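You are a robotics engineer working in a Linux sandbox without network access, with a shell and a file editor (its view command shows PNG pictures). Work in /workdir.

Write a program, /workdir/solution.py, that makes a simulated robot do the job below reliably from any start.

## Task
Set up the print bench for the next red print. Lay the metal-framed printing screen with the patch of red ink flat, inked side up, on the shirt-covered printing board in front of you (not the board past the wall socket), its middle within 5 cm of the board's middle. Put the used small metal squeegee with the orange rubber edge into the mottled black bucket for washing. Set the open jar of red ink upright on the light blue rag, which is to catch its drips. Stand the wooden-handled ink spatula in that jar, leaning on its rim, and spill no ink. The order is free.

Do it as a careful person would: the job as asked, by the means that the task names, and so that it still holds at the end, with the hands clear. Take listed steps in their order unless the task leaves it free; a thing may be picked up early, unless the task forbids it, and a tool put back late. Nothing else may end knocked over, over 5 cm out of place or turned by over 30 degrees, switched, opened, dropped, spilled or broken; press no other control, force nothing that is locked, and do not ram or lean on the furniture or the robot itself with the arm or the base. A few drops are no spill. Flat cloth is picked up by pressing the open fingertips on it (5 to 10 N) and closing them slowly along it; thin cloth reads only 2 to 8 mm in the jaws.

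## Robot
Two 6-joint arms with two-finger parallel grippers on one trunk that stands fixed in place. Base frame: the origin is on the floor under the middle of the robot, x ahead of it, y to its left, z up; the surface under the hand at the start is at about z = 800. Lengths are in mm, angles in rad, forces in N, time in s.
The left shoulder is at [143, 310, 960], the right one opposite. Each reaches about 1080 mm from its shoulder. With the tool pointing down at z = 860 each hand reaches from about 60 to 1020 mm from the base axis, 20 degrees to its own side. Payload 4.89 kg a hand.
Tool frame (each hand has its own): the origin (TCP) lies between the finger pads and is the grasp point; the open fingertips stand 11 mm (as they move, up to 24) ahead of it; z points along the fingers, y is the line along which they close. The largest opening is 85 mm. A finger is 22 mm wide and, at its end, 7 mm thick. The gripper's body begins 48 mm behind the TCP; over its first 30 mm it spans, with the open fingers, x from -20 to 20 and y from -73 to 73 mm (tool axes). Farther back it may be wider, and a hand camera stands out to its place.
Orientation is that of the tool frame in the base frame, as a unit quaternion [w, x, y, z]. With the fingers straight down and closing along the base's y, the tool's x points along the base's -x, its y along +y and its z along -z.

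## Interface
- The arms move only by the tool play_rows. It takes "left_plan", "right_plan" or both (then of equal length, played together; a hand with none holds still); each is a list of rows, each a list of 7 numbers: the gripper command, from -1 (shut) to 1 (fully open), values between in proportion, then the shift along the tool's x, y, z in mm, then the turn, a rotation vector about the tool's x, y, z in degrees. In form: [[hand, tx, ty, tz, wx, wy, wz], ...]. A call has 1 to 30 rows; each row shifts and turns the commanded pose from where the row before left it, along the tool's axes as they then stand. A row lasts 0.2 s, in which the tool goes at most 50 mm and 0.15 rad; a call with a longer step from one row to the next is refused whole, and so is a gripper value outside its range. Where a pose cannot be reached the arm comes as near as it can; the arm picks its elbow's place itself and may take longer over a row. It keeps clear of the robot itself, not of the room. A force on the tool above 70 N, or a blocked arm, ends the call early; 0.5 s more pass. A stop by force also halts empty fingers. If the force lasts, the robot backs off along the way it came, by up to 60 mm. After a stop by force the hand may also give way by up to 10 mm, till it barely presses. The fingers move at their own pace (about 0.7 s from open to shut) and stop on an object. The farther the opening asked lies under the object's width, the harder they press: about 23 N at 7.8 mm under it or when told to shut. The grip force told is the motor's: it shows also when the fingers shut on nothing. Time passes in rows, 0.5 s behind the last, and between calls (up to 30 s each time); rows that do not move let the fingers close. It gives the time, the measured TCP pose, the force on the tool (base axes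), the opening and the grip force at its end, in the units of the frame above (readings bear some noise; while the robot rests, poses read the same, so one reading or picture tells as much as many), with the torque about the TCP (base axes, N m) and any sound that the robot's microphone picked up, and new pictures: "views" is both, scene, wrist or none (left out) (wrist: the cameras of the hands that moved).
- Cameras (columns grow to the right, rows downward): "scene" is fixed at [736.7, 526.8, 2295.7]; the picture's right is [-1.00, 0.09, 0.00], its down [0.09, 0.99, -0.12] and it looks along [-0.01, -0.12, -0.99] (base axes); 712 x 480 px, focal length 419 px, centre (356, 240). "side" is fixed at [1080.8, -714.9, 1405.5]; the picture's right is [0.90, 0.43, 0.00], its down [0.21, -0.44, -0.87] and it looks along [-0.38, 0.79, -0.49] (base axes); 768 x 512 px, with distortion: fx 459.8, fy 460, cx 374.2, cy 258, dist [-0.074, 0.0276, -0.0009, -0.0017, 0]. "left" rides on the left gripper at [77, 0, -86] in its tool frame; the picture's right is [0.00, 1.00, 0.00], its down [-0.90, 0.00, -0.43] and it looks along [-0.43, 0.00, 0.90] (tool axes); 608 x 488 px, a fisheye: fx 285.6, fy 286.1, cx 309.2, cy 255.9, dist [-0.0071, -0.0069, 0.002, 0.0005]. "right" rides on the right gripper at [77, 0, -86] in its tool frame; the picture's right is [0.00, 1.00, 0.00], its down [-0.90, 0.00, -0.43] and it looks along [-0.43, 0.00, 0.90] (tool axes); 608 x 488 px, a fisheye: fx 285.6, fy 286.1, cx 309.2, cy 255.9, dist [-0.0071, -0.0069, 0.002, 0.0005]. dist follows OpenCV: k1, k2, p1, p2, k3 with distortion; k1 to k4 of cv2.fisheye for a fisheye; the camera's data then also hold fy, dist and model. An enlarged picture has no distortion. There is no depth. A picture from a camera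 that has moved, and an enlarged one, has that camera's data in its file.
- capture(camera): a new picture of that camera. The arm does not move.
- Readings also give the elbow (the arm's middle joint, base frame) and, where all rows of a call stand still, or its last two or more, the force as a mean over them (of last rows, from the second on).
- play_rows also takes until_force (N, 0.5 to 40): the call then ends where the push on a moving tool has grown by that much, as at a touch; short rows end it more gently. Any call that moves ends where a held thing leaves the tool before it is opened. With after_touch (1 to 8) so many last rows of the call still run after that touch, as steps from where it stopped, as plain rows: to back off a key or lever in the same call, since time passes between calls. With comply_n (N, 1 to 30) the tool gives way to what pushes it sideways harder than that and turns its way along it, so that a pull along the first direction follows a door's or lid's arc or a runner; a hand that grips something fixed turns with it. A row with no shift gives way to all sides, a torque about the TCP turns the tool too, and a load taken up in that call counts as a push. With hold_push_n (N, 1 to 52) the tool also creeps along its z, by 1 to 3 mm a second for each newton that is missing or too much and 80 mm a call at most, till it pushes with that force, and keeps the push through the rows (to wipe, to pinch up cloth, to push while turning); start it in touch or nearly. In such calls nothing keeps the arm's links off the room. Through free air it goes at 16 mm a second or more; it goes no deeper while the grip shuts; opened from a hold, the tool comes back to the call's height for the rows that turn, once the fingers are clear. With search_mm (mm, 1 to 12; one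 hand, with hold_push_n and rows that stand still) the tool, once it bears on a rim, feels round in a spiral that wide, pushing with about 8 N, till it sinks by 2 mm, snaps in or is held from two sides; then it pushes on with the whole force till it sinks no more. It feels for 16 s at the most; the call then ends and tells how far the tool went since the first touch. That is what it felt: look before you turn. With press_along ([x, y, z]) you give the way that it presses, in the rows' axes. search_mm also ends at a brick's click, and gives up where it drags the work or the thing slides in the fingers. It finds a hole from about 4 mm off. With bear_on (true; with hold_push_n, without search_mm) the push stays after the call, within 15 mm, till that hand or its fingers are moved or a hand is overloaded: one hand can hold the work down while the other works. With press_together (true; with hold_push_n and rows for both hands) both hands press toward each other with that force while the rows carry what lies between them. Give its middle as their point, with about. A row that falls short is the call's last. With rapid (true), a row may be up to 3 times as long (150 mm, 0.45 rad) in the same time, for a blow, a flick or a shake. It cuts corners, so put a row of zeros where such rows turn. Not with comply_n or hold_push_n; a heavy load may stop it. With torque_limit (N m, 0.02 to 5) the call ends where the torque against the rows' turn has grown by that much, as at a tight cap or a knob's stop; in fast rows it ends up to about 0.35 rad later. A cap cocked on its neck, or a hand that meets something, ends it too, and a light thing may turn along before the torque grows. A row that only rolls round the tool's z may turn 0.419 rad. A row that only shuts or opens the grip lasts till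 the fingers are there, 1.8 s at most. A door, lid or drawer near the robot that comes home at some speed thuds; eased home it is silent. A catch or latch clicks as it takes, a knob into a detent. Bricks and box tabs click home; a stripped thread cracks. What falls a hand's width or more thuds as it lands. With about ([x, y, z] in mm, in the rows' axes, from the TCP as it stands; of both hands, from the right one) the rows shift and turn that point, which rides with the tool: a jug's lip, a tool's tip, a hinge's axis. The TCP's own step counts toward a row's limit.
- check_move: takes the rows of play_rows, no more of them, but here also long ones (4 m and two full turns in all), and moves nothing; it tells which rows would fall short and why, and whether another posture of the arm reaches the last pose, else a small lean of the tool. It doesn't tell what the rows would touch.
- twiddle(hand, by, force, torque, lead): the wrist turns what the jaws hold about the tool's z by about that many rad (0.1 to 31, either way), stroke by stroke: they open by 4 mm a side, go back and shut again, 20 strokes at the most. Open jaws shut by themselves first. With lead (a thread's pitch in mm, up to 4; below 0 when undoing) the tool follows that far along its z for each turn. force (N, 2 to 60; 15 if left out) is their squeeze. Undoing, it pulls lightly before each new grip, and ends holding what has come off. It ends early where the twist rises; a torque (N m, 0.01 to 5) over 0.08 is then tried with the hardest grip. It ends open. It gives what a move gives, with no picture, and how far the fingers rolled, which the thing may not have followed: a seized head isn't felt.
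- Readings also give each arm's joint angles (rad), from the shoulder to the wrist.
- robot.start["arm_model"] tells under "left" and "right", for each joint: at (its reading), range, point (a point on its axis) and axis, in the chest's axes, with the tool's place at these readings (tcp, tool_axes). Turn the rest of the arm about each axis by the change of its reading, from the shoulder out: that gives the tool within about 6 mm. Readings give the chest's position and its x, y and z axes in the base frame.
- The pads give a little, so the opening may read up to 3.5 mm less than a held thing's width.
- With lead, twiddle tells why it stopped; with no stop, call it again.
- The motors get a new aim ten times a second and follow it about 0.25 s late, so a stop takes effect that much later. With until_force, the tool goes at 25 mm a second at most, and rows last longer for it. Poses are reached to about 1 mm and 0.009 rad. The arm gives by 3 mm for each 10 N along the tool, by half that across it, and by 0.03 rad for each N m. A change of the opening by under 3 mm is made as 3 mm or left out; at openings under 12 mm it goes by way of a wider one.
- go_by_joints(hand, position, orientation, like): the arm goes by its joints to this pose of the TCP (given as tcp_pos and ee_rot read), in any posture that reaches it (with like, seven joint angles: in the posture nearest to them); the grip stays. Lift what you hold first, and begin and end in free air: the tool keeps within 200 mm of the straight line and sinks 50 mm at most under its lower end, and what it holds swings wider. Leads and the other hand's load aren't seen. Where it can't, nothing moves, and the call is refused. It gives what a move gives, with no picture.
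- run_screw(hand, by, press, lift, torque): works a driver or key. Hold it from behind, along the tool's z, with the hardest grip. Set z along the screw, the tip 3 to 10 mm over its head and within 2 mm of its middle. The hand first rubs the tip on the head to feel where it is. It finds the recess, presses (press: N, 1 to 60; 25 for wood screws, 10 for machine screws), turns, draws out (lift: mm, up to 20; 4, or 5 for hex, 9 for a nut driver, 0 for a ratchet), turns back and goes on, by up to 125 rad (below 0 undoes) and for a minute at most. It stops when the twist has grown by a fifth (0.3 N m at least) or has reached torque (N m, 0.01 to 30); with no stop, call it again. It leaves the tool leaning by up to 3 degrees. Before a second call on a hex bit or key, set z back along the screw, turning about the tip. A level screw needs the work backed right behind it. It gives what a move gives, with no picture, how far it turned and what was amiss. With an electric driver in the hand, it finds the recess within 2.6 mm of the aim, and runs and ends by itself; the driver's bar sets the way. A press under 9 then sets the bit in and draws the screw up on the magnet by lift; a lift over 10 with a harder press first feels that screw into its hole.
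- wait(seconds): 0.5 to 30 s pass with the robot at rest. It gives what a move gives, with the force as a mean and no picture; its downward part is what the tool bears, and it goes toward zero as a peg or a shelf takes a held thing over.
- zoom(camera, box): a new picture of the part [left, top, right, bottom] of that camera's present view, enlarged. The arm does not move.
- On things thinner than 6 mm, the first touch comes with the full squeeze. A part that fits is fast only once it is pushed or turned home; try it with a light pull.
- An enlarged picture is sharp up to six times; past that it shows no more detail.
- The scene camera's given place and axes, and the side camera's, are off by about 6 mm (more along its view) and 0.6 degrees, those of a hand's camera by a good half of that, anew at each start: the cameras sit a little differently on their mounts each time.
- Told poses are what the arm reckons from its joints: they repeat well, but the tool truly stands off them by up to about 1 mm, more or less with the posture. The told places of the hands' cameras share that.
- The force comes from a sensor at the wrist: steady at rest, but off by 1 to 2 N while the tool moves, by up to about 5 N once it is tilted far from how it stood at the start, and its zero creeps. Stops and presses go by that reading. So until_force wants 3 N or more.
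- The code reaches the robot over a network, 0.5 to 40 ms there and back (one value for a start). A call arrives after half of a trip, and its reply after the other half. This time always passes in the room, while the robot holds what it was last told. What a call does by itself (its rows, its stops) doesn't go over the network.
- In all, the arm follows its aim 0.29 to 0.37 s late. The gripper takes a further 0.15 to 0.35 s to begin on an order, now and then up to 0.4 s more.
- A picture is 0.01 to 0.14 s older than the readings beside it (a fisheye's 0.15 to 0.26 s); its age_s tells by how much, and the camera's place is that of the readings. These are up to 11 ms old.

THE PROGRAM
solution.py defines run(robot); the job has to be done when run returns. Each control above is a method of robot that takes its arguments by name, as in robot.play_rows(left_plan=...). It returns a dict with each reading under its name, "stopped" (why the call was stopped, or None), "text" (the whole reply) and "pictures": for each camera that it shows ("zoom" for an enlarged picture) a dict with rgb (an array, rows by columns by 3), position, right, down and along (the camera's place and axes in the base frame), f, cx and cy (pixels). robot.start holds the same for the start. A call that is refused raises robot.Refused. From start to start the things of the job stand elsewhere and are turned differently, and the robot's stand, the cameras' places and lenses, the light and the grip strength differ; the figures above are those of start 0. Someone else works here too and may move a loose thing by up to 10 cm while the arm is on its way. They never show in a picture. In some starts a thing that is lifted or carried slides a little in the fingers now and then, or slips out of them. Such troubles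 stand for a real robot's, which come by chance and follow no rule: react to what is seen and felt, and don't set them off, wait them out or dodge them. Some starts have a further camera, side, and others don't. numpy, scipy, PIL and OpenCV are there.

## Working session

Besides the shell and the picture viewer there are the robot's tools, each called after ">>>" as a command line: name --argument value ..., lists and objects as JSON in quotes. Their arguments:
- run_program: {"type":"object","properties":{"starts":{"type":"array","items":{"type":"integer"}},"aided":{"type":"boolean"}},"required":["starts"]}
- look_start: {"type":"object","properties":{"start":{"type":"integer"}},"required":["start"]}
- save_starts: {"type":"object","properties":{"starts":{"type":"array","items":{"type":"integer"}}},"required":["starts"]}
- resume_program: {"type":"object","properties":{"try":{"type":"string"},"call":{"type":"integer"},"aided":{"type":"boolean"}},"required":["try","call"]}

Start 0 reads:
time: 0.0
left_tcp_pos: [426.4, 529.3, 1248.1]
left_ee_rot: [0.001, -0.001, 1.0, 0.0]
left_wrist_force: [0.0, 0.0, 0.0]
left_wrist_torque: [0.0, 0.0, 0.0]
left_width: 85.2
left_grasp_force: 0.1
left_joint angles: [-0.648, -0.274, 0.0, 1.532, 1.258, 1.569, -0.648]
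left_elbow: [-27.9, 345.1, 1369.0]
right_tcp_pos: [473.5, 7.8, 1176.1]
right_ee_rot: [0.001, -0.002, 1.0, 0.0]
right_wrist_force: [0.0, 0.0, 0.0]
right_wrist_torque: [0.0, 0.0, 0.0]
right_width: 85.2
right_grasp_force: 0.0
right_joint angles: [0.576, 0.213, 0.0, 1.25, 1.463, 1.571, 0.572]
right_elbow: [132.1, -365.0, 1375.0]
chest position: [0.1, -0.2, 960.0]
chest axes: [[1.0, 0.0, 0.0], [0.0, 1.0, 0.0], [0.0, 0.0, 1.0]]
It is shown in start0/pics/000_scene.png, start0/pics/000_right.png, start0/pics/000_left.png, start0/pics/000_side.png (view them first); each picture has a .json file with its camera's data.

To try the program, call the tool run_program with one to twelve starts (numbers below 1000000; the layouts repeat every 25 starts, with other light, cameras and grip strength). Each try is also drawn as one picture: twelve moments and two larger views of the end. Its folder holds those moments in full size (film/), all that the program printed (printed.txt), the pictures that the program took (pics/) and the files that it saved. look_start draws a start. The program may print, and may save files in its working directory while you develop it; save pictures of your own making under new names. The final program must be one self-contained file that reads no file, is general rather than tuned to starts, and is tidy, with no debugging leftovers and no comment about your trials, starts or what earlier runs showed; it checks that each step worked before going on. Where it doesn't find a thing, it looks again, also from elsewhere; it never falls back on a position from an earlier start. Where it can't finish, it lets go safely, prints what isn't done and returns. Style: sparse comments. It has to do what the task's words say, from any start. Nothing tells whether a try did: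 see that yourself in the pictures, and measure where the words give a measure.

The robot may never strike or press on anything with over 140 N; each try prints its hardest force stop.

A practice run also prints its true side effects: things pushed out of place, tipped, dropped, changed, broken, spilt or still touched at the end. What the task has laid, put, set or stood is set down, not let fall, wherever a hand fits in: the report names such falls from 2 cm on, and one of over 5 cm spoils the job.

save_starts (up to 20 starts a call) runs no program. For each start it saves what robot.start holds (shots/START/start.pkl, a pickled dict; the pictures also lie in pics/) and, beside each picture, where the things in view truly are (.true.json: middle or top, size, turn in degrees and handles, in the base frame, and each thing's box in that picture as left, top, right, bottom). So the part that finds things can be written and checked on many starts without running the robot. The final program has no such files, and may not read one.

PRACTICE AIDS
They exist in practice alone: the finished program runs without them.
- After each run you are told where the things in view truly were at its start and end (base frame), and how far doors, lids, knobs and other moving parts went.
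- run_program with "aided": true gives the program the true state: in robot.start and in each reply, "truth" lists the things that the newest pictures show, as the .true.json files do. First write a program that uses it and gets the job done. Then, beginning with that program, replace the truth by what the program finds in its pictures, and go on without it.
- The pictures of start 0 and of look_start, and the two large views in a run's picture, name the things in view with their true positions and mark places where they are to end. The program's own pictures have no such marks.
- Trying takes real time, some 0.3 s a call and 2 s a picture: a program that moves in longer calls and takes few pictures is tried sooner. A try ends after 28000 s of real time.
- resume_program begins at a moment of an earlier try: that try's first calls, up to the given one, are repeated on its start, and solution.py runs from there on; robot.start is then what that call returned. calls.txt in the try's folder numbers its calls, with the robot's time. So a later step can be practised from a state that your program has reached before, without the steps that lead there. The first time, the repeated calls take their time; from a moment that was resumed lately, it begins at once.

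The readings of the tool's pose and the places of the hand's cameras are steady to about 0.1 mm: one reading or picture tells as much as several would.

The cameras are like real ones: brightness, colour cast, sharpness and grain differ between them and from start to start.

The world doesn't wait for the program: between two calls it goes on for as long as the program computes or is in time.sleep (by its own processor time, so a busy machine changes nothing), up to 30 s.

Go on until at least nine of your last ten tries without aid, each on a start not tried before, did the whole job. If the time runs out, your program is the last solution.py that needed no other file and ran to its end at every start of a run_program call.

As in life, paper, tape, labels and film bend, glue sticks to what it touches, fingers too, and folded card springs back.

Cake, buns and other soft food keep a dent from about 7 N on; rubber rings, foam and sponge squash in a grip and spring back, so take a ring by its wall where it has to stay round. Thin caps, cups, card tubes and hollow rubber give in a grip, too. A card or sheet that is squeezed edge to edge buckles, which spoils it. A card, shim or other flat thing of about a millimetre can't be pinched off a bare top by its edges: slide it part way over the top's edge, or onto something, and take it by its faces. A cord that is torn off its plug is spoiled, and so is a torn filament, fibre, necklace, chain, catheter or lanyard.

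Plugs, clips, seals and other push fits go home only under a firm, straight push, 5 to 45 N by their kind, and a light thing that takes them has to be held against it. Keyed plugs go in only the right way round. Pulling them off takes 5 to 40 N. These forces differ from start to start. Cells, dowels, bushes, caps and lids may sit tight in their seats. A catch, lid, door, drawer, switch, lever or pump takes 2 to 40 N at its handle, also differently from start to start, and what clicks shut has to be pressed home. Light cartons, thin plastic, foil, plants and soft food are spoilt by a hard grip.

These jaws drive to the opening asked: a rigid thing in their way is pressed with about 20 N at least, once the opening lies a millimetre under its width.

```bash
cd /workdir; ls -laR . | head -50; nproc; free -g; python3 -V; pip list 2>/dev/null | head -50; for f in start0/pics/*.json; do echo $f; cat $f; echo; done
```

```text
.:
total 16
drwxr-xr-x  4 agent agent 4096 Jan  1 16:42 .
drwxr-xr-x 22 root  root  4096 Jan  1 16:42 ..
drwxr-xr-x  2 agent agent 4096 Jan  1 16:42 pics
drwxr-xr-x  3 agent agent 4096 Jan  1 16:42 start0

./pics:
total 8
drwxr-xr-x 2 agent agent 4096 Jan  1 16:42 .
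drwxr-xr-x 4 agent agent 4096 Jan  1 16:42 ..

./start0:
total 12
drwxr-xr-x 3 agent agent 4096 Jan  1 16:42 .
drwxr-xr-x 4 agent agent 4096 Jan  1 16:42 ..
drwxr-xr-x 2 agent agent 4096 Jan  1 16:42 pics

./start0/pics:
total 1796
drwxr-xr-x 2 agent agent   4096 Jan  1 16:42 .
drwxr-xr-x 3 agent agent   4096 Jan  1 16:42 ..
-rw-r--r-- 1 agent agent    269 Jan  1  1970 000_left.json
-rw-r--r-- 1 agent agent 366973 Jan  1  1970 000_left.png
-rw-r--r-- 1 agent agent    266 Jan  1  1970 000_right.json
-rw-r--r-- 1 agent agent 451422 Jan  1  1970 000_right.png
-rw-r--r-- 1 agent agent    194 Jan  1  1970 000_scene.json
-rw-r--r-- 1 agent agent 514600 Jan  1  1970 000_scene.png
-rw-r--r-- 1 agent agent    274 Jan  1  1970 000_side.json
-rw-r--r-- 1 agent agent 474215 Jan  1  1970 000_side.png
2
               total        used        free      shared  buff/cache   available
Mem:               3           0           3           0           0           3
Swap:              0           0           0
Python 3.13.15
start0/pics/000_left.json
{"position": [349.4, 528.8, 1334.1], "right": [-0.0017, 1.0, 0.0003], "down": [0.9006, 0.0014, 0.4348], "along": [0.4348, 0.0009, -0.9006], "f": 285.6, "cx": 309.2, "cy": 255.9, "fy": 286.1, "dist": [-0.0071, -0.0069, 0.002, 0.0005], "model": "fisheye", "age_s": 0.245}
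start0/pics/000_right.json
{"position": [395.8, 6.8, 1261.5], "right": [-0.0034, 1.0, 0.0003], "down": [0.9007, 0.0029, 0.4343], "along": [0.4343, 0.0018, -0.9007], "f": 285.6, "cx": 309.2, "cy": 255.9, "fy": 286.1, "dist": [-0.0071, -0.0069, 0.002, 0.0005], "model": "fisheye", "age_s": 0.23}
start0/pics/000_scene.json
{"position": [736.7, 526.8, 2295.7], "right": [-0.9963, 0.0861, 0.0], "down": [0.0854, 0.989, -0.121], "along": [-0.0104, -0.1205, -0.9927], "f": 418.8, "cx": 356.0, "cy": 240.0, "age_s": 0.075}
start0/pics/000_side.json
{"position": [1080.8, -714.9, 1405.5], "right": [0.9015, 0.4329, 0.0], "down": [0.2109, -0.4393, -0.8732], "along": [-0.378, 0.7872, -0.4873], "f": 459.8, "cx": 374.2, "cy": 258.0, "fy": 460.0, "dist": [-0.074, 0.0276, -0.0009, -0.0017, 0], "model": "radial", "age_s": 0.06}
```

View /workdir/start0/pics/000_scene.png

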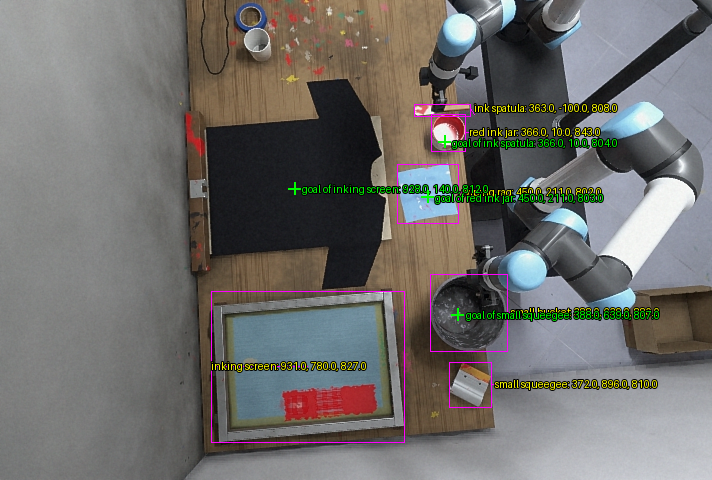

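View /workdir/start0/pics/000_side.png

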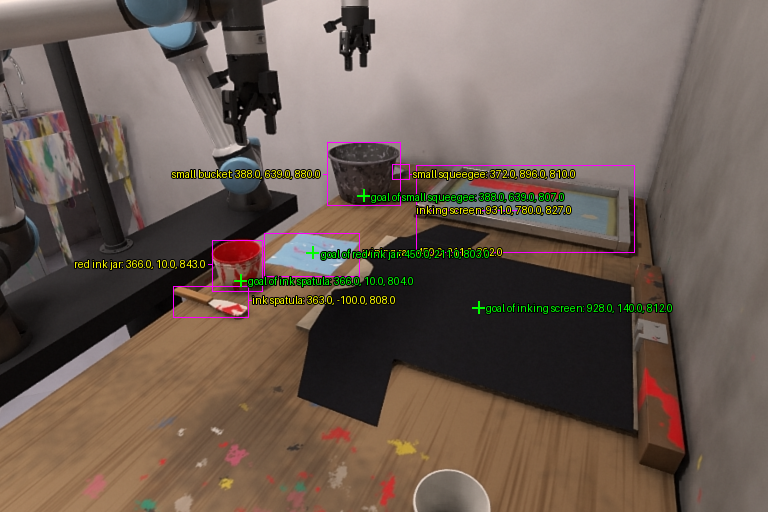

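View /workdir/start0/pics/000_left.png

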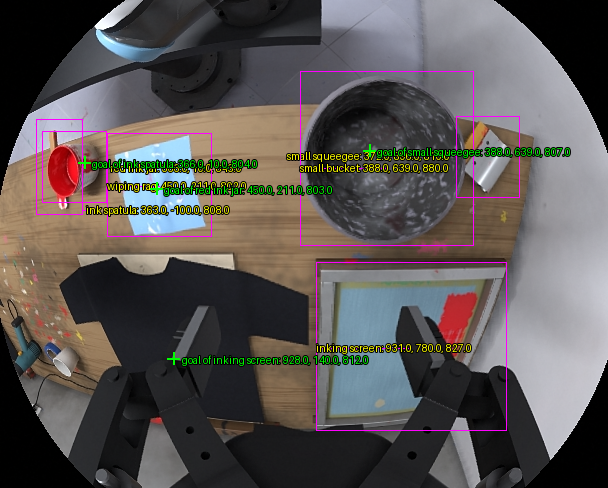

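View /workdir/start0/pics/000_right.png

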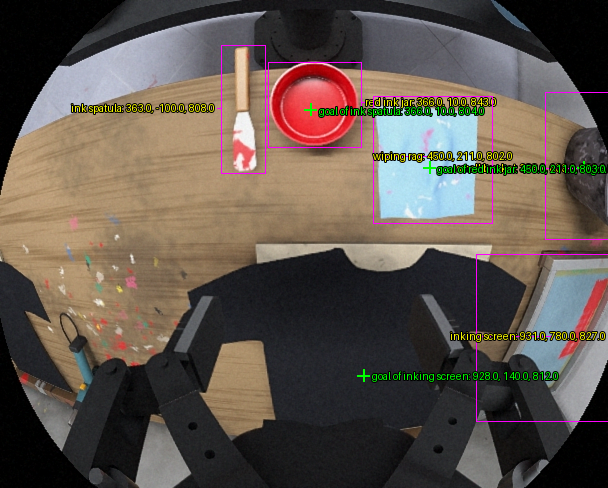

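>>> save_starts --starts '[0,1,2,3,4,5,6,7,8,9,10,11,12,13,14,15,16,17,18,19]'

```text
shots/0: start.pkl, pics/000_scene.true.json, pics/000_right.true.json, pics/000_left.true.json, pics/000_side.true.json
shots/1: start.pkl, pics/000_scene.true.json, pics/000_right.true.json, pics/000_left.true.json, pics/000_side.true.json
shots/2: start.pkl, pics/000_scene.true.json, pics/000_right.true.json, pics/000_left.true.json, pics/000_side.true.json
shots/3: start.pkl, pics/000_scene.true.json, pics/000_right.true.json, pics/000_left.true.json, pics/000_side.true.json
shots/4: start.pkl, pics/000_scene.true.json, pics/000_right.true.json, pics/000_left.true.json, pics/000_side.true.json
shots/5: start.pkl, pics/000_scene.true.json, pics/000_right.true.json, pics/000_left.true.json, pics/000_side.true.json
shots/6: start.pkl, pics/000_scene.true.json, pics/000_right.true.json, pics/000_left.true.json, pics/000_side.true.json
shots/7: start.pkl, pics/000_scene.true.json, pics/000_right.true.json, pics/000_left.true.json, pics/000_side.true.json
shots/8: start.pkl, pics/000_scene.true.json, pics/000_right.true.json, pics/000_left.true.json, pics/000_side.true.json
shots/9: start.pkl, pics/000_scene.true.json, pics/000_right.true.json, pics/000_left.true.json, pics/000_side.true.json
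shots/10: start.pkl, pics/000_scene.true.json, pics/000_right.true.json, pics/000_left.true.json, pics/000_side.true.json
shots/11: start.pkl, pics/000_scene.true.json, pics/000_right.true.json, pics/000_left.true.json, pics/000_side.true.json
shots/12: start.pkl, pics/000_scene.true.json, pics/000_right.true.json, pics/000_left.true.json, pics/000_side.true.json
shots/13: start.pkl, pics/000_scene.true.json, pics/000_right.true.json, pics/000_left.true.json, pics/000_side.true.json
shots/14: start.pkl, pics/000_scene.true.json, pics/000_right.true.json, pics/000_left.true.json, pics/000_side.true.json
shots/15: start.pkl, pics/000_scene.true.json, pics/000_right.true.json, pics/000_left.true.json, pics/000_side.true.json
shots/16: start.pkl, pics/000_scene.true.json, pics/000_right.true.json, pics/000_left.true.json, pics/000_side.true.json
shots/17: start.pkl, pics/000_scene.true.json, pics/000_right.true.json, pics/000_left.true.json, pics/000_side.true.json
shots/18: start.pkl, pics/000_scene.true.json, pics/000_right.true.json, pics/000_left.true.json, pics/000_side.true.json
shots/19: start.pkl, pics/000_scene.true.json, pics/000_right.true.json, pics/000_left.true.json, pics/000_side.true.json
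```

```bash
cd /workdir; ls shots/0 shots/0/pics; for c in scene left right side; do echo $c; cat shots/0/pics/000_$c.true.json; echo; done; python3 -c "
import pickle,numpy as np
s=pickle.load(open('shots/0/start.pkl','rb'))
for k,v in s.items():
    if k=='pictures':
        for c,p in v.items(): print(c,{a:(b.shape if a=='rgb' else b) for a,b in p.items()})
    else: print(k,repr(v))
import cv2,scipy,PIL
print(np.__version__,cv2.__version__,scipy.__version__,PIL.__version__)
"; python3 -c "import matplotlib" ; python3 -c "import sklearn"; python3 -c "import torch"; which gcc g++ cc
```

```text
shots/0:
pics
start.pkl

shots/0/pics:
000_left.json
000_left.png
000_left.true.json
000_right.json
000_right.png
000_right.true.json
000_scene.json
000_scene.png
000_scene.true.json
000_side.json
000_side.png
000_side.true.json
scene
{"time_s": 0.0, "things": [{"name": "inking screen", "centre": [931.0, 780.0, 827.0], "size": [450.0, 632.0, 30.0], "yaw": -90.0, "tilt": 0, "foot_top_z": [812.0, 842.0], "handles": [[630.0, 780.0, 830.0], [925.0, 990.0, 830.0], [1220.0, 780.0, 830.0]], "box": [211, 291, 404, 442]}, {"name": "left platen", "top": [928.0, 140.0, 812.0], "size": [520.0, 650.0], "yaw": -90.0}, {"name": "small squeegee", "centre": [372.0, 896.0, 810.0], "size": [110.0, 112.0, 24.0], "yaw": 149.0, "tilt": 4, "foot_top_z": [794.0, 825.0], "box": [449, 362, 491, 407]}, {"name": "small bucket", "centre": [388.0, 639.0, 880.0], "size": [232.0, 226.0, 161.0], "yaw": 86.0, "tilt": 0, "foot_top_z": [800.0, 961.0], "box": [430, 274, 507, 351]}, {"name": "red ink jar", "centre": [366.0, 10.0, 843.0], "size": [112.0, 112.0, 85.0], "yaw": 26.0, "tilt": 0, "foot_top_z": [800.0, 885.0], "box": [431, 114, 465, 151]}, {"name": "wiping rag", "centre": [450.0, 211.0, 802.0], "corners":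 [[551.0, 126.0, 800.0], [535.0, 315.0, 800.0], [345.0, 298.0, 800.0], [360.0, 107.0, 800.0]], "top_z": 814.0, "own_corners": [[345.0, 298.0, 800.0], [360.0, 107.0, 800.0], [551.0, 126.0, 800.0], [535.0, 315.0, 800.0]], "lies_open": 0.96, "box": [397, 164, 458, 223]}, {"name": "ink spatula", "centre": [363.0, -100.0, 808.0], "size": [206.0, 38.0, 16.0], "yaw": 0.0, "tilt": 0, "foot_top_z": [800.0, 816.0], "box": [414, 104, 470, 116]}, {"name": "red jar", "top": [366.0, 10.0, 804.0], "size": [71.0, 71.0], "yaw": 26.0}]}
left
{"time_s": 0.0, "things": [{"name": "inking screen", "centre": [931.0, 780.0, 827.0], "size": [450.0, 632.0, 30.0], "yaw": -90.0, "tilt": 0, "foot_top_z": [812.0, 842.0], "handles": [[630.0, 780.0, 830.0], [925.0, 990.0, 830.0], [1220.0, 780.0, 830.0]], "box": [316, 262, 506, 430]}, {"name": "left platen", "top": [928.0, 140.0, 812.0], "size": [520.0, 650.0], "yaw": -90.0}, {"name": "small squeegee", "centre": [372.0, 896.0, 810.0], "size": [110.0, 112.0, 24.0], "yaw": 149.0, "tilt": 4, "foot_top_z": [794.0, 825.0], "box": [456, 116, 519, 197]}, {"name": "small bucket", "centre": [388.0, 639.0, 880.0], "size": [232.0, 226.0, 161.0], "yaw": 86.0, "tilt": 0, "foot_top_z": [800.0, 961.0], "box": [300, 71, 473, 245]}, {"name": "red ink jar", "centre": [366.0, 10.0, 843.0], "size": [112.0, 112.0, 85.0], "yaw": 26.0, "tilt": 0, "foot_top_z": [800.0, 885.0], "box": [42, 131, 106, 202]}, {"name": "wiping rag", "centre": [450.0, 211.0, 802.0], "corners": [[551.0, 126.0, 800.0], [535.0, 315.0, 800.0], [345.0, 298.0, 800.0], [360.0, 107.0, 800.0]], "top_z": 814.0, "own_corners": [[345.0, 298.0, 800.0], [360.0, 107.0, 800.0], [551.0, 126.0, 800.0], [535.0, 315.0, 800.0]], "lies_open": 0.96, "box": [107, 133, 211, 236]}, {"name": "ink spatula", "centre": [363.0, -100.0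, 808.0], "size": [206.0, 38.0, 16.0], "yaw": 0.0, "tilt": 0, "foot_top_z": [800.0, 816.0], "box": [36, 119, 82, 214]}, {"name": "red jar", "top": [366.0, 10.0, 804.0], "size": [71.0, 71.0], "yaw": 26.0}]}
right
{"time_s": 0.0, "things": [{"name": "inking screen", "centre": [931.0, 780.0, 827.0], "size": [450.0, 632.0, 30.0], "yaw": -90.0, "tilt": 0, "foot_top_z": [812.0, 842.0], "handles": [[630.0, 780.0, 830.0], [925.0, 990.0, 830.0], [1220.0, 780.0, 830.0]], "box": [476, 254, 627, 421]}, {"name": "left platen", "top": [928.0, 140.0, 812.0], "size": [520.0, 650.0], "yaw": -90.0}, {"name": "small squeegee", "centre": [372.0, 896.0, 810.0], "size": [110.0, 112.0, 24.0], "yaw": 149.0, "tilt": 4, "foot_top_z": [794.0, 825.0]}, {"name": "small bucket", "centre": [388.0, 639.0, 880.0], "size": [232.0, 226.0, 161.0], "yaw": 86.0, "tilt": 0, "foot_top_z": [800.0, 961.0], "box": [545, 92, 628, 239]}, {"name": "red ink jar", "centre": [366.0, 10.0, 843.0], "size": [112.0, 112.0, 85.0], "yaw": 26.0, "tilt": 0, "foot_top_z": [800.0, 885.0], "box": [268, 62, 361, 147]}, {"name": "wiping rag", "centre": [450.0, 211.0, 802.0], "corners": [[551.0, 126.0, 800.0], [535.0, 315.0, 800.0], [345.0, 298.0, 800.0], [360.0, 107.0, 800.0]], "top_z": 814.0, "own_corners": [[345.0, 298.0, 800.0], [360.0, 107.0, 800.0], [551.0, 126.0, 800.0], [535.0, 315.0, 800.0]], "lies_open": 0.96, "box": [373, 96, 492, 223]}, {"name": "ink spatula", "centre": [363.0, -100.0, 808.0], "size": [206.0, 38.0, 16.0], "yaw": 0.0, "tilt": 0, "foot_top_z": [800.0, 816.0], "box": [221, 45, 265, 173]}, {"name": "red jar", "top": [366.0, 10.0, 804.0], "size": [71.0, 71.0], "yaw": 26.0}]}
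side
{"time_s": 0.0, "things": [{"name": "inking screen", "centre": [931.0, 780.0, 827.0], "size": [450.0, 632.0, 30.0], "yaw": -90.0, "tilt": 0, "foot_top_z": [812.0, 842.0], "handles": [[630.0, 780.0, 830.0], [925.0, 990.0, 830.0], [1220.0, 780.0, 830.0]], "box": [416, 165, 634, 252]}, {"name": "left platen", "top": [928.0, 140.0, 812.0], "size": [520.0, 650.0], "yaw": -90.0}, {"name": "small squeegee", "centre": [372.0, 896.0, 810.0], "size": [110.0, 112.0, 24.0], "yaw": 149.0, "tilt": 4, "foot_top_z": [794.0, 825.0], "box": [392, 164, 409, 179]}, {"name": "small bucket", "centre": [388.0, 639.0, 880.0], "size": [232.0, 226.0, 161.0], "yaw": 86.0, "tilt": 0, "foot_top_z": [800.0, 961.0], "box": [327, 142, 400, 205]}, {"name": "red ink jar", "centre": [366.0, 10.0, 843.0], "size": [112.0, 112.0, 85.0], "yaw": 26.0, "tilt": 0, "foot_top_z": [800.0, 885.0], "box": [212, 240, 262, 291]}, {"name": "wiping rag", "centre": [450.0, 211.0, 802.0], "corners": [[551.0, 126.0, 800.0], [535.0, 315.0, 800.0], [345.0, 298.0, 800.0], [360.0, 107.0, 800.0]], "top_z": 814.0, "own_corners": [[345.0, 298.0, 800.0], [360.0, 107.0, 800.0], [551.0, 126.0, 800.0], [535.0, 315.0, 800.0]], "lies_open": 0.96, "box": [264, 233, 359, 276]}, {"name": "ink spatula", "centre": [363.0, -100.0, 808.0], "size": [206.0, 38.0, 16.0], "yaw": 0.0, "tilt": 0, "foot_top_z": [800.0, 816.0], "box": [173, 286, 248, 317]}, {"name": "red jar", "top": [366.0, 10.0, 804.0], "size": [71.0, 71.0], "yaw": 26.0}]}
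stopped None
text 'time: 0.0\nleft_tcp_pos: [426.4, 529.3, 1248.1]\nleft_ee_rot: [0.001, -0.001, 1.0, 0.0]\nleft_wrist_force: [0.0, 0.0, 0.0]\nleft_wrist_torque: [0.0, 0.0, 0.0]\nleft_width: 85.2\nleft_grasp_force: 0.1\nleft_joint angles: [-0.648, -0.274, 0.0, 1.532, 1.258, 1.569, -0.648]\nleft_elbow: [-27.9, 345.1, 1369.0]\nright_tcp_pos: [473.5, 7.8, 1176.1]\nright_ee_rot: [0.001, -0.002, 1.0, 0.0]\nright_wrist_force: [0.0, 0.0, 0.0]\nright_wrist_torque: [0.0, 0.0, 0.0]\nright_width: 85.2\nright_grasp_force: 0.0\nright_joint angles: [0.576, 0.213, 0.0, 1.25, 1.463, 1.571, 0.572]\nright_elbow: [132.1, -365.0, 1375.0]\nchest position: [0.1, -0.2, 960.0]\nchest axes: [[1.0, 0.0, 0.0], [0.0, 1.0, 0.0], [0.0, 0.0, 1.0]]'
time 0.0
left_tcp_pos [426.4, 529.3, 1248.1]
left_ee_rot [0.001, -0.001, 1.0, 0.0]
left_wrist_force [0.0, 0.0, 0.0]
left_wrist_torque [0.0, 0.0, 0.0]
left_width 85.2
left_grasp_force 0.1
left_joint angles [-0.648, -0.274, 0.0, 1.532, 1.258, 1.569, -0.648]
left_elbow [-27.9, 345.1, 1369.0]
right_tcp_pos [473.5, 7.8, 1176.1]
right_ee_rot [0.001, -0.002, 1.0, 0.0]
right_wrist_force [0.0, 0.0, 0.0]
right_wrist_torque [0.0, 0.0, 0.0]
right_width 85.2
right_grasp_force 0.0
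right_joint angles [0.576, 0.213, 0.0, 1.25, 1.463, 1.571, 0.572]
right_elbow [132.1, -365.0, 1375.0]
chest position [0.1, -0.2, 960.0]
chest axes [[1.0, 0.0, 0.0], [0.0, 1.0, 0.0], [0.0, 0.0, 1.0]]
scene {'position': array([ 736.7,  526.8, 2295.7]), 'right': array([-0.9963,  0.0861,  0.    ]), 'down': array([ 0.0854,  0.989 , -0.121 ]), 'along': array([-0.0104, -0.1205, -0.9927]), 'f': 418.8, 'cx': 356.0, 'cy': 240.0, 'age_s': 0.075, 'rgb': (480, 712, 3)}
right {'position': array([ 395.8,    6.8, 1261.5]), 'right': array([-3.4e-03,  1.0e+00,  3.0e-04]), 'down': array([0.9007, 0.0029, 0.4343]), 'along': array([ 0.4343,  0.0018, -0.9007]), 'f': 285.6, 'cx': 309.2, 'cy': 255.9, 'fy': 286.1, 'dist': array([-0.0071, -0.0069,  0.002 ,  0.0005]), 'model': 'fisheye', 'age_s': 0.23, 'rgb': (488, 608, 3)}
left {'position': array([ 349.4,  528.8, 1334.1]), 'right': array([-1.7e-03,  1.0e+00,  3.0e-04]), 'down': array([0.9006, 0.0014, 0.4348]), 'along': array([ 4.348e-01,  9.000e-04, -9.006e-01]), 'f': 285.6, 'cx': 309.2, 'cy': 255.9, 'fy': 286.1, 'dist': array([-0.0071, -0.0069,  0.002 ,  0.0005]), 'model': 'fisheye', 'age_s': 0.245, 'rgb': (488, 608, 3)}
side {'position': array([1080.8, -714.9, 1405.5]), 'right': array([0.9015, 0.4329, 0.    ]), 'down': array([ 0.2109, -0.4393, -0.8732]), 'along': array([-0.378 ,  0.7872, -0.4873]), 'f': 459.8, 'cx': 374.2, 'cy': 258.0, 'fy': 460.0, 'dist': array([-0.074 ,  0.0276, -0.0009, -0.0017,  0.    ]), 'model': 'radial', 'age_s': 0.06, 'rgb': (512, 768, 3)}
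arm_model {'left': {'at': [-0.64822, -0.27489, 0.0, 1.5324, 1.25908, 1.56957, -0.64682], 'range': [[-2.96706, 2.96706], [-1.65806, 1.95477], [0.0, 0.0], [0.03491, 2.86234], [-1.15192, 4.76475], [-2.96706, 2.96706], [-3.05433, 3.05433]], 'point': [[60.0, 420.0, 0.0], [143.3, 310.0, 0.0], [143.3, 310.0, 0.0], [-27.7, 344.8, 409.0], [269.6, 569.9, 529.8], [346.2, 468.7, 529.8], [426.2, 529.1, 430.0]], 'axis': [[0.0, 0.0, -1.0], [-0.6038, 0.7972, 0.0], [0.0, 0.0, 0.0], [-0.6038, 0.7972, 0.0], [0.6038, -0.7972, 0.0], [0.7972, 0.6038, 0.0015], [-0.0019, 0.0, 1.0]], 'slides': [False, False, False, False, False, False, False], 'tcp': [426.4, 529.1, 288.0], 'tool_axes': [[-1.0, -0.0014, -0.0019], [-0.0014, 1.0, 0.0], [0.0019, 0.0, -1.0]]}, 'right': {'at': [0.57561, 0.21293, 0.0, 1.24931, 1.46328, 1.57149, 0.57282], 'range': [[-2.96706, 2.96706], [-1.65806, 1.95477], [0.0, 0.0], [0.03491, 2.86234], [-1.15192, 4.76475], [-2.96706, 2.96706], [-3.05433, 3.05433]], 'point': [[60.0, -420.0, 0.0], [-15.1, -304.2, 0.0], [-15.1, -304.2, 0.0], [131.5, -365.2, 415.4], [458.4, -153.1, 457.9], [389.3, -46.6, 457.9], [473.3, 7.8, 358.0]], 'axis': [[0.0, 0.0, 1.0], [-0.5444, 0.8388, 0.0], [0.0, 0.0, 0.0], [-0.5444, 0.8388, 0.0], [0.5444, -0.8388, 0.0], [-0.8388, -0.5444, -0.001], [0.0013, -0.0001, -1.0]], 'slides': [False, False, False, False, False, False, False], 'tcp': [473.5, 7.8, 215.9], 'tool_axes': [[-1.0, -0.0028, -0.0013], [-0.0028, 1.0, -0.0001], [0.0013, -0.0001, -1.0]]}}
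2.3.5 4.12.0 1.16.1 12.3.0Traceback (most recent call last):
  File "<string>", line 1, in <module>
    import matplotlib
ModuleNotFoundError: No module named 'matplotlib'
Traceback (most recent call last):
  File "<string>", line 1, in <module>
    import sklearn
ModuleNotFoundError: No module named 'sklearn'
Traceback (most recent call last):
  File "<string>", line 1, in <module>
    import torch
ModuleNotFoundError: No module named 'torch'
which: no gcc in (/usr/local/sbin:/usr/local/bin:/usr/sbin:/usr/bin:/sbin:/bin)
which: no g++ in (/usr/local/sbin:/usr/local/bin:/usr/sbin:/usr/bin:/sbin:/bin)
which: no cc in (/usr/local/sbin:/usr/local/bin:/usr/sbin:/usr/bin:/sbin:/bin)
```

>>> save_starts --starts '[20,21,22,23,24,25,26,27,28,29,30,31,32,33,34,35,36,37,38,39]'

```text
shots/20: start.pkl, pics/000_scene.true.json, pics/000_right.true.json, pics/000_left.true.json, pics/000_side.true.json
shots/21: start.pkl, pics/000_scene.true.json, pics/000_right.true.json, pics/000_left.true.json, pics/000_side.true.json
shots/22: start.pkl, pics/000_scene.true.json, pics/000_right.true.json, pics/000_left.true.json, pics/000_side.true.json
shots/23: start.pkl, pics/000_scene.true.json, pics/000_right.true.json, pics/000_left.true.json, pics/000_side.true.json
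shots/24: start.pkl, pics/000_scene.true.json, pics/000_right.true.json, pics/000_left.true.json, pics/000_side.true.json
shots/25: start.pkl, pics/000_scene.true.json, pics/000_right.true.json, pics/000_left.true.json, pics/000_side.true.json
shots/26: start.pkl, pics/000_scene.true.json, pics/000_right.true.json, pics/000_left.true.json, pics/000_side.true.json
shots/27: start.pkl, pics/000_scene.true.json, pics/000_right.true.json, pics/000_left.true.json, pics/000_side.true.json
shots/28: start.pkl, pics/000_scene.true.json, pics/000_right.true.json, pics/000_left.true.json, pics/000_side.true.json
shots/29: start.pkl, pics/000_scene.true.json, pics/000_right.true.json, pics/000_left.true.json, pics/000_side.true.json
shots/30: start.pkl, pics/000_scene.true.json, pics/000_right.true.json, pics/000_left.true.json, pics/000_side.true.json
shots/31: start.pkl, pics/000_scene.true.json, pics/000_right.true.json, pics/000_left.true.json, pics/000_side.true.json
shots/32: start.pkl, pics/000_scene.true.json, pics/000_right.true.json, pics/000_left.true.json, pics/000_side.true.json
shots/33: start.pkl, pics/000_scene.true.json, pics/000_right.true.json, pics/000_left.true.json, pics/000_side.true.json
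shots/34: start.pkl, pics/000_scene.true.json, pics/000_right.true.json, pics/000_left.true.json, pics/000_side.true.json
shots/35: start.pkl, pics/000_scene.true.json, pics/000_right.true.json, pics/000_left.true.json, pics/000_side.true.json
shots/36: start.pkl, pics/000_scene.true.json, pics/000_right.true.json, pics/000_left.true.json, pics/000_side.true.json
shots/37: start.pkl, pics/000_scene.true.json, pics/000_right.true.json, pics/000_left.true.json, pics/000_side.true.json
shots/38: start.pkl, pics/000_scene.true.json, pics/000_right.true.json, pics/000_left.true.json, pics/000_side.true.json
shots/39: start.pkl, pics/000_scene.true.json, pics/000_right.true.json, pics/000_left.true.json, pics/000_side.true.json
```

```bash
cd /workdir; mkdir -p dev; cat > dev/summ.py <<'E'
import pickle,json,numpy as np,sys,os
for i in range(int(sys.argv[1]),int(sys.argv[2])):
    s=pickle.load(open(f'shots/{i}/start.pkl','rb'))
    T={}
    for c in s['pictures']:
        for t in json.load(open(f'shots/{i}/pics/000_{c}.true.json'))['things']: T[t['name']]=t
    def f(n):
        t=T.get(n)
        if not t: return 'None'
        p=t.get('centre',t.get('top'))
        return '%d,%d,%d/%s'%(*p,int(t.get('yaw',0)))
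    print(i,len(s['pictures']),'scr',f('inking screen'),'pl',f('left platen'),'sq',f('small squeegee'),'bk',f('small bucket'),'jar',f('red ink jar'),'rag',f('wiping rag'),'sp',f('ink spatula'),[k for k in T if k not in ('inking screen','left platen','small squeegee','small bucket','red ink jar','wiping rag','ink spatula','red jar')])
    print('      cam',s['pictures']['scene']['position'],s['pictures']['scene']['f'],s['pictures']['scene']['rgb'].shape,s['pictures']['left']['f'],s['pictures']['left'].get('model'),s['pictures']['left']['rgb'].shape,'L',s['left_tcp_pos'],'R',s['right_tcp_pos'],s['chest position'])
E
python3 dev/summ.py 0 40
```

```text
0 4 scr 931,780,827/-90 pl 928,140,812/-90 sq 372,896,810/149 bk 388,639,880/86 jar 366,10,843/26 rag 450,211,802/0 sp 363,-100,808/0 []
      cam [ 736.7  526.8 2295.7] 418.8 (480, 712, 3) 285.6 fisheye (488, 608, 3) L [426.4, 529.3, 1248.1] R [473.5, 7.8, 1176.1] [0.1, -0.2, 960.0]
1 4 scr 981,730,827/-90 pl 978,90,812/-90 sq 488,897,810/1 bk 488,487,880/67 jar 531,-256,843/-164 rag 500,161,802/0 sp 413,-150,808/0 []
      cam [ 872.6  515.5 2277.9] 391.3 (480, 712, 3) 285.6 fisheye (488, 608, 3) L [467.1, 387.9, 1267.5] R [385.2, -46.2, 1201.6] [0.1, -0.1, 960.1]
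2 4 scr 931,730,827/-90 pl 928,90,812/-90 sq 533,733,810/171 bk 444,443,880/-67 jar 506,-24,843/-26 rag 450,161,802/0 sp 363,-150,808/0 []
      cam [ 789.8  789.6 2214. ] 423.7 (480, 712, 3) 285.6 fisheye (488, 608, 3) L [539.8, 463.9, 1190.6] R [387.6, 12.7, 1195.5] [0.1, -0.1, 960.1]
3 4 scr 931,730,827/-90 pl 928,90,812/-90 sq 411,920,810/119 bk 450,453,880/-1 jar 359,-23,843/-55 rag 450,161,802/0 sp 363,-150,808/0 []
      cam [ 933.1   34.  2245.4] 362.1 (480, 712, 3) 285.6 fisheye (488, 608, 3) L [488.0, 566.0, 1209.1] R [387.8, 2.2, 1255.8] [-0.1, -0.0, 959.8]
4 4 scr 981,730,827/-90 pl 978,90,812/-90 sq 480,756,810/-72 bk 449,444,880/170 jar 463,-31,843/-153 rag 500,161,802/0 sp 413,-150,808/0 []
      cam [ 928.9  127.5 2262.2] 361.9 (480, 712, 3) 285.6 fisheye (488, 608, 3) L [407.8, 384.7, 1233.8] R [386.9, 20.8, 1270.3] [0.1, -0.1, 959.8]
5 4 scr 981,680,827/-90 pl 978,40,812/-90 sq 529,837,810/142 bk 487,451,880/67 jar 434,-78,843/-178 rag 500,111,802/0 sp 413,-200,808/0 []
      cam [ 952.3  272.5 2292.9] 436.1 (480, 712, 3) 285.6 fisheye (488, 608, 3) L [422.2, 367.9, 1194.5] R [470.1, -61.2, 1187.1] [-0.0, 0.0, 960.2]
6 4 scr 931,730,827/-90 pl 928,90,812/-90 sq 375,779,810/24 bk 435,456,880/-90 jar 436,-13,843/-98 rag 450,161,802/0 sp 363,-150,808/0 []
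      cam [ 782.   285.5 2280.4] 390.4 (480, 712, 3) 285.6 fisheye (488, 608, 3) L [427.3, 512.0, 1271.3] R [387.8, -3.4, 1227.5] [-0.2, -0.1, 960.0]
7 4 scr 981,780,827/-90 pl 978,140,812/-90 sq 427,815,810/12 bk 500,470,880/-90 jar 500,10,843/-90 rag 500,211,802/0 sp 413,-100,808/0 []
      cam [1189.1  147.4 2178.1] 385.1 (480, 712, 3) 285.6 fisheye (488, 608, 3) L [395.9, 397.0, 1268.3] R [470.8, 60.2, 1178.2] [-0.1, 0.2, 959.9]
8 4 scr 981,780,827/-90 pl 978,140,812/-90 sq 481,806,810/-180 bk 482,493,880/145 jar 552,25,843/-158 rag 500,211,802/0 sp 413,-100,808/0 []
      cam [ 814.5  155.5 2254.2] 416.6 (480, 712, 3) 285.6 fisheye (488, 608, 3) L [336.1, 448.5, 1260.4] R [386.8, 27.0, 1260.7] [-0.0, -0.1, 959.9]
9 4 scr 981,730,827/-90 pl 978,90,812/-90 sq 582,765,810/74 bk 484,465,880/-139 jar 578,-22,843/-177 rag 500,161,802/0 sp 413,-150,808/0 []
      cam [1180.6  545.6 2210.6] 428.0 (480, 712, 3) 285.6 fisheye (488, 608, 3) L [494.1, 519.6, 1186.1] R [387.4, -15.0, 1253.1] [-0.1, 0.0, 959.9]
10 4 scr 981,730,827/-90 pl 978,90,812/-90 sq 526,857,810/12 bk 483,455,880/-134 jar 446,-248,843/94 rag 500,161,802/0 sp 413,-150,808/0 []
      cam [1007.5  604.2 2276.6] 413.3 (480, 712, 3) 285.6 fisheye (488, 608, 3) L [449.0, 336.2, 1211.6] R [387.6, -14.2, 1244.4] [-0.0, -0.1, 960.0]
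11 4 scr 981,680,827/-90 pl 978,40,812/-90 sq 562,798,810/67 bk 495,427,880/16 jar 537,-100,843/5 rag 500,111,802/0 sp 413,-200,808/0 []
      cam [ 983.9   61.4 2241.5] 358.7 (480, 712, 3) 285.6 fisheye (488, 608, 3) L [476.8, 356.3, 1271.8] R [471.5, -49.5, 1175.3] [-0.2, 0.0, 960.1]
12 4 scr 989,802,827/-90 pl 978,140,812/-90 sq 551,970,810/30 bk 485,508,880/57 jar 415,29,843/173 rag 500,211,802/0 sp 413,-100,808/0 []
      cam [ 978.5  221.7 2276.2] 375.9 (480, 712, 3) 285.6 fisheye (488, 608, 3) L [276.1, 385.0, 1269.7] R [386.7, 29.8, 1268.1] [0.0, 0.0, 960.0]
13 4 scr 931,780,827/-90 pl 928,140,812/-90 sq 366,774,810/56 bk 475,478,880/-179 jar 385,19,843/104 rag 450,211,802/0 sp 363,-100,808/0 []
      cam [1103.1  553.  2227.6] 412.0 (480, 712, 3) 285.6 fisheye (488, 608, 3) L [510.4, 534.5, 1172.4] R [474.1, 15.9, 1180.4] [-0.1, -0.1, 960.0]
14 4 scr 881,530,827/-90 pl 878,-110,812/-90 sq 439,718,810/175 bk 367,287,880/-176 jar 388,-223,843/83 rag 400,-39,802/0 sp 313,-350,808/0 []
      cam [1067.6  439.9 2225.1] 451.9 (480, 712, 3) 285.6 fisheye (488, 608, 3) L [422.7, 215.7, 1261.4] R [460.6, -110.7, 1199.4] [-0.0, 0.1, 960.1]
15 4 scr 881,630,827/-90 pl 878,-10,812/-90 sq 434,704,810/-150 bk 347,310,880/-177 jar 446,-130,843/57 rag 400,61,802/0 sp 313,-250,808/0 []
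      cam [ 639.3   82.7 2290.6] 371.8 (480, 712, 3) 285.6 fisheye (488, 608, 3) L [439.7, 347.7, 1214.6] R [381.5, -76.2, 1231.4] [-0.1, -0.1, 959.9]
16 4 scr 981,680,827/-90 pl 978,40,812/-90 sq 477,876,810/-39 bk 472,435,880/56 jar 435,-86,843/-114 rag 500,111,802/0 sp 413,-200,808/0 []
      cam [ 943.1  402.  2308.6] 473.7 (480, 712, 3) 285.6 fisheye (488, 608, 3) L [506.6, 405.0, 1184.3] R [387.6, 16.6, 1199.6] [-0.1, -0.1, 960.0]
17 4 scr 931,680,827/-90 pl 928,40,812/-90 sq 368,749,810/68 bk 466,463,880/91 jar 470,-88,843/-68 rag 450,111,802/0 sp 363,-200,808/0 []
      cam [1130.    58.4 2187.7] 360.2 (480, 712, 3) 285.6 fisheye (488, 608, 3) L [487.2, 444.3, 1213.6] R [387.5, -13.7, 1183.1] [-0.0, -0.0, 959.8]
18 4 scr 981,730,827/-90 pl 978,90,812/-90 sq 406,737,810/-16 bk 514,433,880/-80 jar 544,-41,843/-107 rag 500,161,802/0 sp 413,-150,808/0 []
      cam [ 952.4  336.1 2271.9] 418.2 (480, 712, 3) 285.6 fisheye (488, 608, 3) L [494.5, 399.8, 1264.6] R [387.2, 7.2, 1218.0] [-0.1, -0.0, 960.2]
19 4 scr 931,680,827/-90 pl 928,40,812/-90 sq 479,784,810/89 bk 475,442,880/175 jar 432,-83,843/118 rag 450,111,802/0 sp 363,-200,808/0 []
      cam [ 811.4  603.1 2258.3] 404.4 (480, 712, 3) 285.6 fisheye (488, 608, 3) L [480.0, 456.1, 1185.5] R [387.2, 19.5, 1224.6] [-0.1, 0.0, 960.1]
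20 4 scr 881,730,827/-90 pl 878,90,812/-90 sq 391,708,810/57 bk 415,432,880/90 jar 316,-22,843/101 rag 400,161,802/0 sp 313,-150,808/0 []
      cam [1095.6  254.3 2217.8] 399.7 (480, 712, 3) 285.6 fisheye (488, 608, 3) L [457.3, 473.8, 1234.5] R [387.6, -5.3, 1246.0] [0.0, 0.2, 960.2]
21 4 scr 931,730,827/-90 pl 928,90,812/-90 sq 492,921,810/-154 bk 458,384,880/-178 jar 467,-264,843/138 rag 450,161,802/0 sp 363,-150,808/0 []
      cam [ 925.1  341.1 2316.3] 453.9 (480, 712, 3) 285.6 fisheye (488, 608, 3) L [471.0, 509.6, 1182.8] R [387.1, -29.4, 1187.3] [-0.1, -0.2, 960.0]
22 4 scr 981,730,827/-90 pl 978,90,812/-90 sq 548,647,810/-92 bk 512,406,880/-2 jar 561,-31,843/-164 rag 500,161,802/0 sp 413,-150,808/0 []
      cam [ 771.7  275.9 2281.1] 340.5 (480, 712, 3) 285.6 fisheye (488, 608, 3) L [374.6, 417.1, 1270.6] R [387.8, 13.4, 1255.5] [0.1, -0.1, 960.1]
23 4 scr 981,730,827/-90 pl 978,90,812/-90 sq 491,828,810/-27 bk 518,423,880/-174 jar 449,-40,843/-75 rag 500,161,802/0 sp 413,-150,808/0 []
      cam [ 863.   592.4 2277.5] 407.6 (480, 712, 3) 285.6 fisheye (488, 608, 3) L [424.9, 481.0, 1257.1] R [387.1, -31.8, 1269.9] [-0.0, 0.2, 959.9]
24 4 scr 931,680,827/-90 pl 928,40,812/-90 sq 520,758,810/93 bk 480,339,880/180 jar 517,-61,843/-86 rag 450,111,802/0 sp 363,-200,808/0 []
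      cam [1038.8  552.1 2228.9] 475.4 (480, 712, 3) 285.6 fisheye (488, 608, 3) L [448.2, 336.2, 1259.2] R [470.3, -62.1, 1189.8] [-0.0, -0.0, 960.0]
25 4 scr 931,780,827/-90 pl 928,140,812/-90 sq 373,896,810/149 bk 388,639,880/86 jar 366,10,843/26 rag 450,211,802/0 sp 363,-100,808/0 []
      cam [ 791.7  353.5 2295.1] 363.7 (480, 712, 3) 285.6 fisheye (488, 608, 3) L [403.0, 501.4, 1231.5] R [381.8, 68.7, 1231.4] [0.1, 0.0, 960.0]
26 4 scr 981,730,827/-90 pl 978,90,812/-90 sq 488,897,810/1 bk 488,487,880/67 jar 531,-256,843/-164 rag 500,161,802/0 sp 413,-150,808/0 []
      cam [1087.4   85.3 2239.1] 381.1 (480, 712, 3) 285.6 fisheye (488, 608, 3) L [406.8, 443.0, 1231.9] R [385.7, -40.4, 1223.1] [0.0, -0.1, 960.1]
27 4 scr 931,730,827/-90 pl 928,90,812/-90 sq 533,733,810/171 bk 444,443,880/-67 jar 506,-24,843/-26 rag 450,161,802/0 sp 363,-150,808/0 []
      cam [1151.2  170.5 2192.7] 368.9 (480, 712, 3) 285.6 fisheye (488, 608, 3) L [465.9, 442.1, 1202.6] R [473.5, 27.6, 1151.9] [0.2, 0.0, 960.1]
28 4 scr 931,730,827/-90 pl 928,90,812/-90 sq 411,920,810/119 bk 450,453,880/-1 jar 359,-23,843/-55 rag 450,161,802/0 sp 363,-150,808/0 []
      cam [ 909.8  264.2 2296.5] 383.6 (480, 712, 3) 285.6 fisheye (488, 608, 3) L [513.9, 613.7, 1222.8] R [382.4, 65.7, 1204.9] [-0.0, -0.1, 959.9]
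29 4 scr 981,730,827/-90 pl 978,90,812/-90 sq 480,756,810/-72 bk 449,444,880/170 jar 463,-31,843/-153 rag 500,161,802/0 sp 413,-150,808/0 []
      cam [1182.8  324.6 2225.1] 399.8 (480, 712, 3) 285.6 fisheye (488, 608, 3) L [457.1, 547.9, 1233.3] R [386.9, 29.5, 1273.8] [0.2, 0.1, 960.1]
30 4 scr 981,680,827/-90 pl 978,40,812/-90 sq 529,837,810/142 bk 487,451,880/67 jar 434,-78,843/-178 rag 500,111,802/0 sp 413,-200,808/0 []
      cam [1011.1  533.7 2268.3] 493.6 (480, 712, 3) 285.6 fisheye (488, 608, 3) L [431.5, 357.5, 1213.7] R [387.6, 19.9, 1226.9] [0.2, 0.1, 959.9]
31 4 scr 931,730,827/-90 pl 928,90,812/-90 sq 375,779,810/25 bk 435,456,880/-90 jar 436,-13,843/-97 rag 450,161,802/0 sp 363,-150,808/0 []
      cam [ 886.2  221.  2265. ] 357.1 (480, 712, 3) 285.6 fisheye (488, 608, 3) L [455.7, 588.2, 1224.2] R [388.6, 9.0, 1251.7] [-0.1, 0.0, 960.1]
32 4 scr 981,780,827/-90 pl 978,140,812/-90 sq 427,815,810/12 bk 500,470,880/-90 jar 500,10,843/-90 rag 500,211,802/0 sp 413,-100,808/0 []
      cam [1174.3  579.6 2207.8] 424.7 (480, 712, 3) 285.6 fisheye (488, 608, 3) L [501.6, 488.6, 1173.1] R [385.3, 45.7, 1252.6] [-0.1, 0.0, 960.1]
33 4 scr 981,780,827/-90 pl 978,140,812/-90 sq 481,806,810/-180 bk 482,493,880/145 jar 552,25,843/-158 rag 500,211,802/0 sp 413,-100,808/0 []
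      cam [ 714.6  147.5 2251. ] 490.2 (480, 712, 3) 285.6 fisheye (488, 608, 3) L [337.8, 447.2, 1264.4] R [384.5, 52.6, 1211.1] [0.1, 0.1, 960.0]
34 4 scr 981,730,827/-90 pl 978,90,812/-90 sq 582,765,810/74 bk 484,465,880/-139 jar 578,-22,843/-177 rag 500,161,802/0 sp 413,-150,808/0 []
      cam [1137.9  405.5 2235.6] 426.8 (480, 712, 3) 285.6 fisheye (488, 608, 3) L [456.1, 466.6, 1185.6] R [471.2, -51.7, 1173.0] [-0.0, -0.1, 959.9]
35 4 scr 981,730,827/-90 pl 978,90,812/-90 sq 526,857,810/12 bk 483,455,880/-134 jar 446,-248,843/94 rag 500,161,802/0 sp 413,-150,808/0 []
      cam [ 833.   532.5 2314.2] 387.2 (480, 712, 3) 285.6 fisheye (488, 608, 3) L [433.7, 354.0, 1260.0] R [388.4, -2.6, 1234.9] [0.2, -0.1, 960.0]
36 4 scr 981,680,827/-90 pl 978,40,812/-90 sq 562,798,810/67 bk 495,427,880/16 jar 537,-100,843/5 rag 500,111,802/0 sp 413,-200,808/0 []
      cam [1224.7  436.4 2202.5] 428.8 (480, 712, 3) 285.6 fisheye (488, 608, 3) L [472.4, 496.2, 1266.3] R [385.1, -43.1, 1219.3] [-0.1, -0.0, 960.0]
37 4 scr 989,802,827/-90 pl 978,140,812/-90 sq 551,970,810/30 bk 485,508,880/57 jar 415,29,843/173 rag 500,211,802/0 sp 413,-100,808/0 []
      cam [ 921.4  420.1 2305.5] 437.3 (480, 712, 3) 285.6 fisheye (488, 608, 3) L [485.8, 567.0, 1213.1] R [380.6, 73.1, 1151.3] [-0.0, -0.1, 960.0]
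38 4 scr 931,780,827/-90 pl 928,140,812/-90 sq 367,774,810/56 bk 475,478,880/-179 jar 385,19,843/104 rag 450,211,802/0 sp 363,-100,808/0 []
      cam [ 905.5  351.3 2280.1] 426.0 (480, 712, 3) 285.6 fisheye (488, 608, 3) L [400.2, 609.1, 1178.8] R [385.8, 35.4, 1263.9] [0.0, -0.0, 959.9]
39 4 scr 881,530,827/-90 pl 878,-110,812/-90 sq 439,718,810/175 bk 367,287,880/-176 jar 388,-223,843/83 rag 400,-39,802/0 sp 313,-350,808/0 []
      cam [ 659.4 -253.9 2229.4] 469.1 (480, 712, 3) 285.6 fisheye (488, 608, 3) L [487.1, 276.4, 1208.6] R [374.1, -103.5, 1239.3] [0.0, -0.1, 960.0]
```

```bash
cd /workdir; cat > dev/mont.py <<'E'
import sys,cv2,numpy as np
def mont(ims,cols,scale=1.0,labels=None):
    h=max(i.shape[0] for i in ims);w=max(i.shape[1] for i in ims)
    rows=(len(ims)+cols-1)//cols
    M=np.zeros((rows*h,cols*w,3),np.uint8)
    for k,i in enumerate(ims):
        if i.ndim==2: i=cv2.cvtColor(i,cv2.COLOR_GRAY2BGR)
        i=i.copy()
        if labels: cv2.putText(i,str(labels[k]),(4,18),0,0.6,(0,255,255),2)
        M[(k//cols)*h:(k//cols)*h+i.shape[0],(k%cols)*w:(k%cols)*w+i.shape[1]]=i
    if scale!=1: M=cv2.resize(M,None,fx=scale,fy=scale,interpolation=cv2.INTER_AREA if scale<1 else cv2.INTER_CUBIC)
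    return M
if __name__=='__main__':
    out,cols,scale=sys.argv[1],int(sys.argv[2]),float(sys.argv[3])
    fs=sys.argv[4:]
    cv2.imwrite(out,mont([cv2.imread(f) for f in fs],cols,scale,[f.replace('pics/','').replace('.png','')[-22:] for f in fs]))
E
python3 dev/mont.py dev/m1.png 3 0.9 shots/{1,2,3,7,9,12,14,21,22}/pics/000_scene.png
```

```text
(no output)
```

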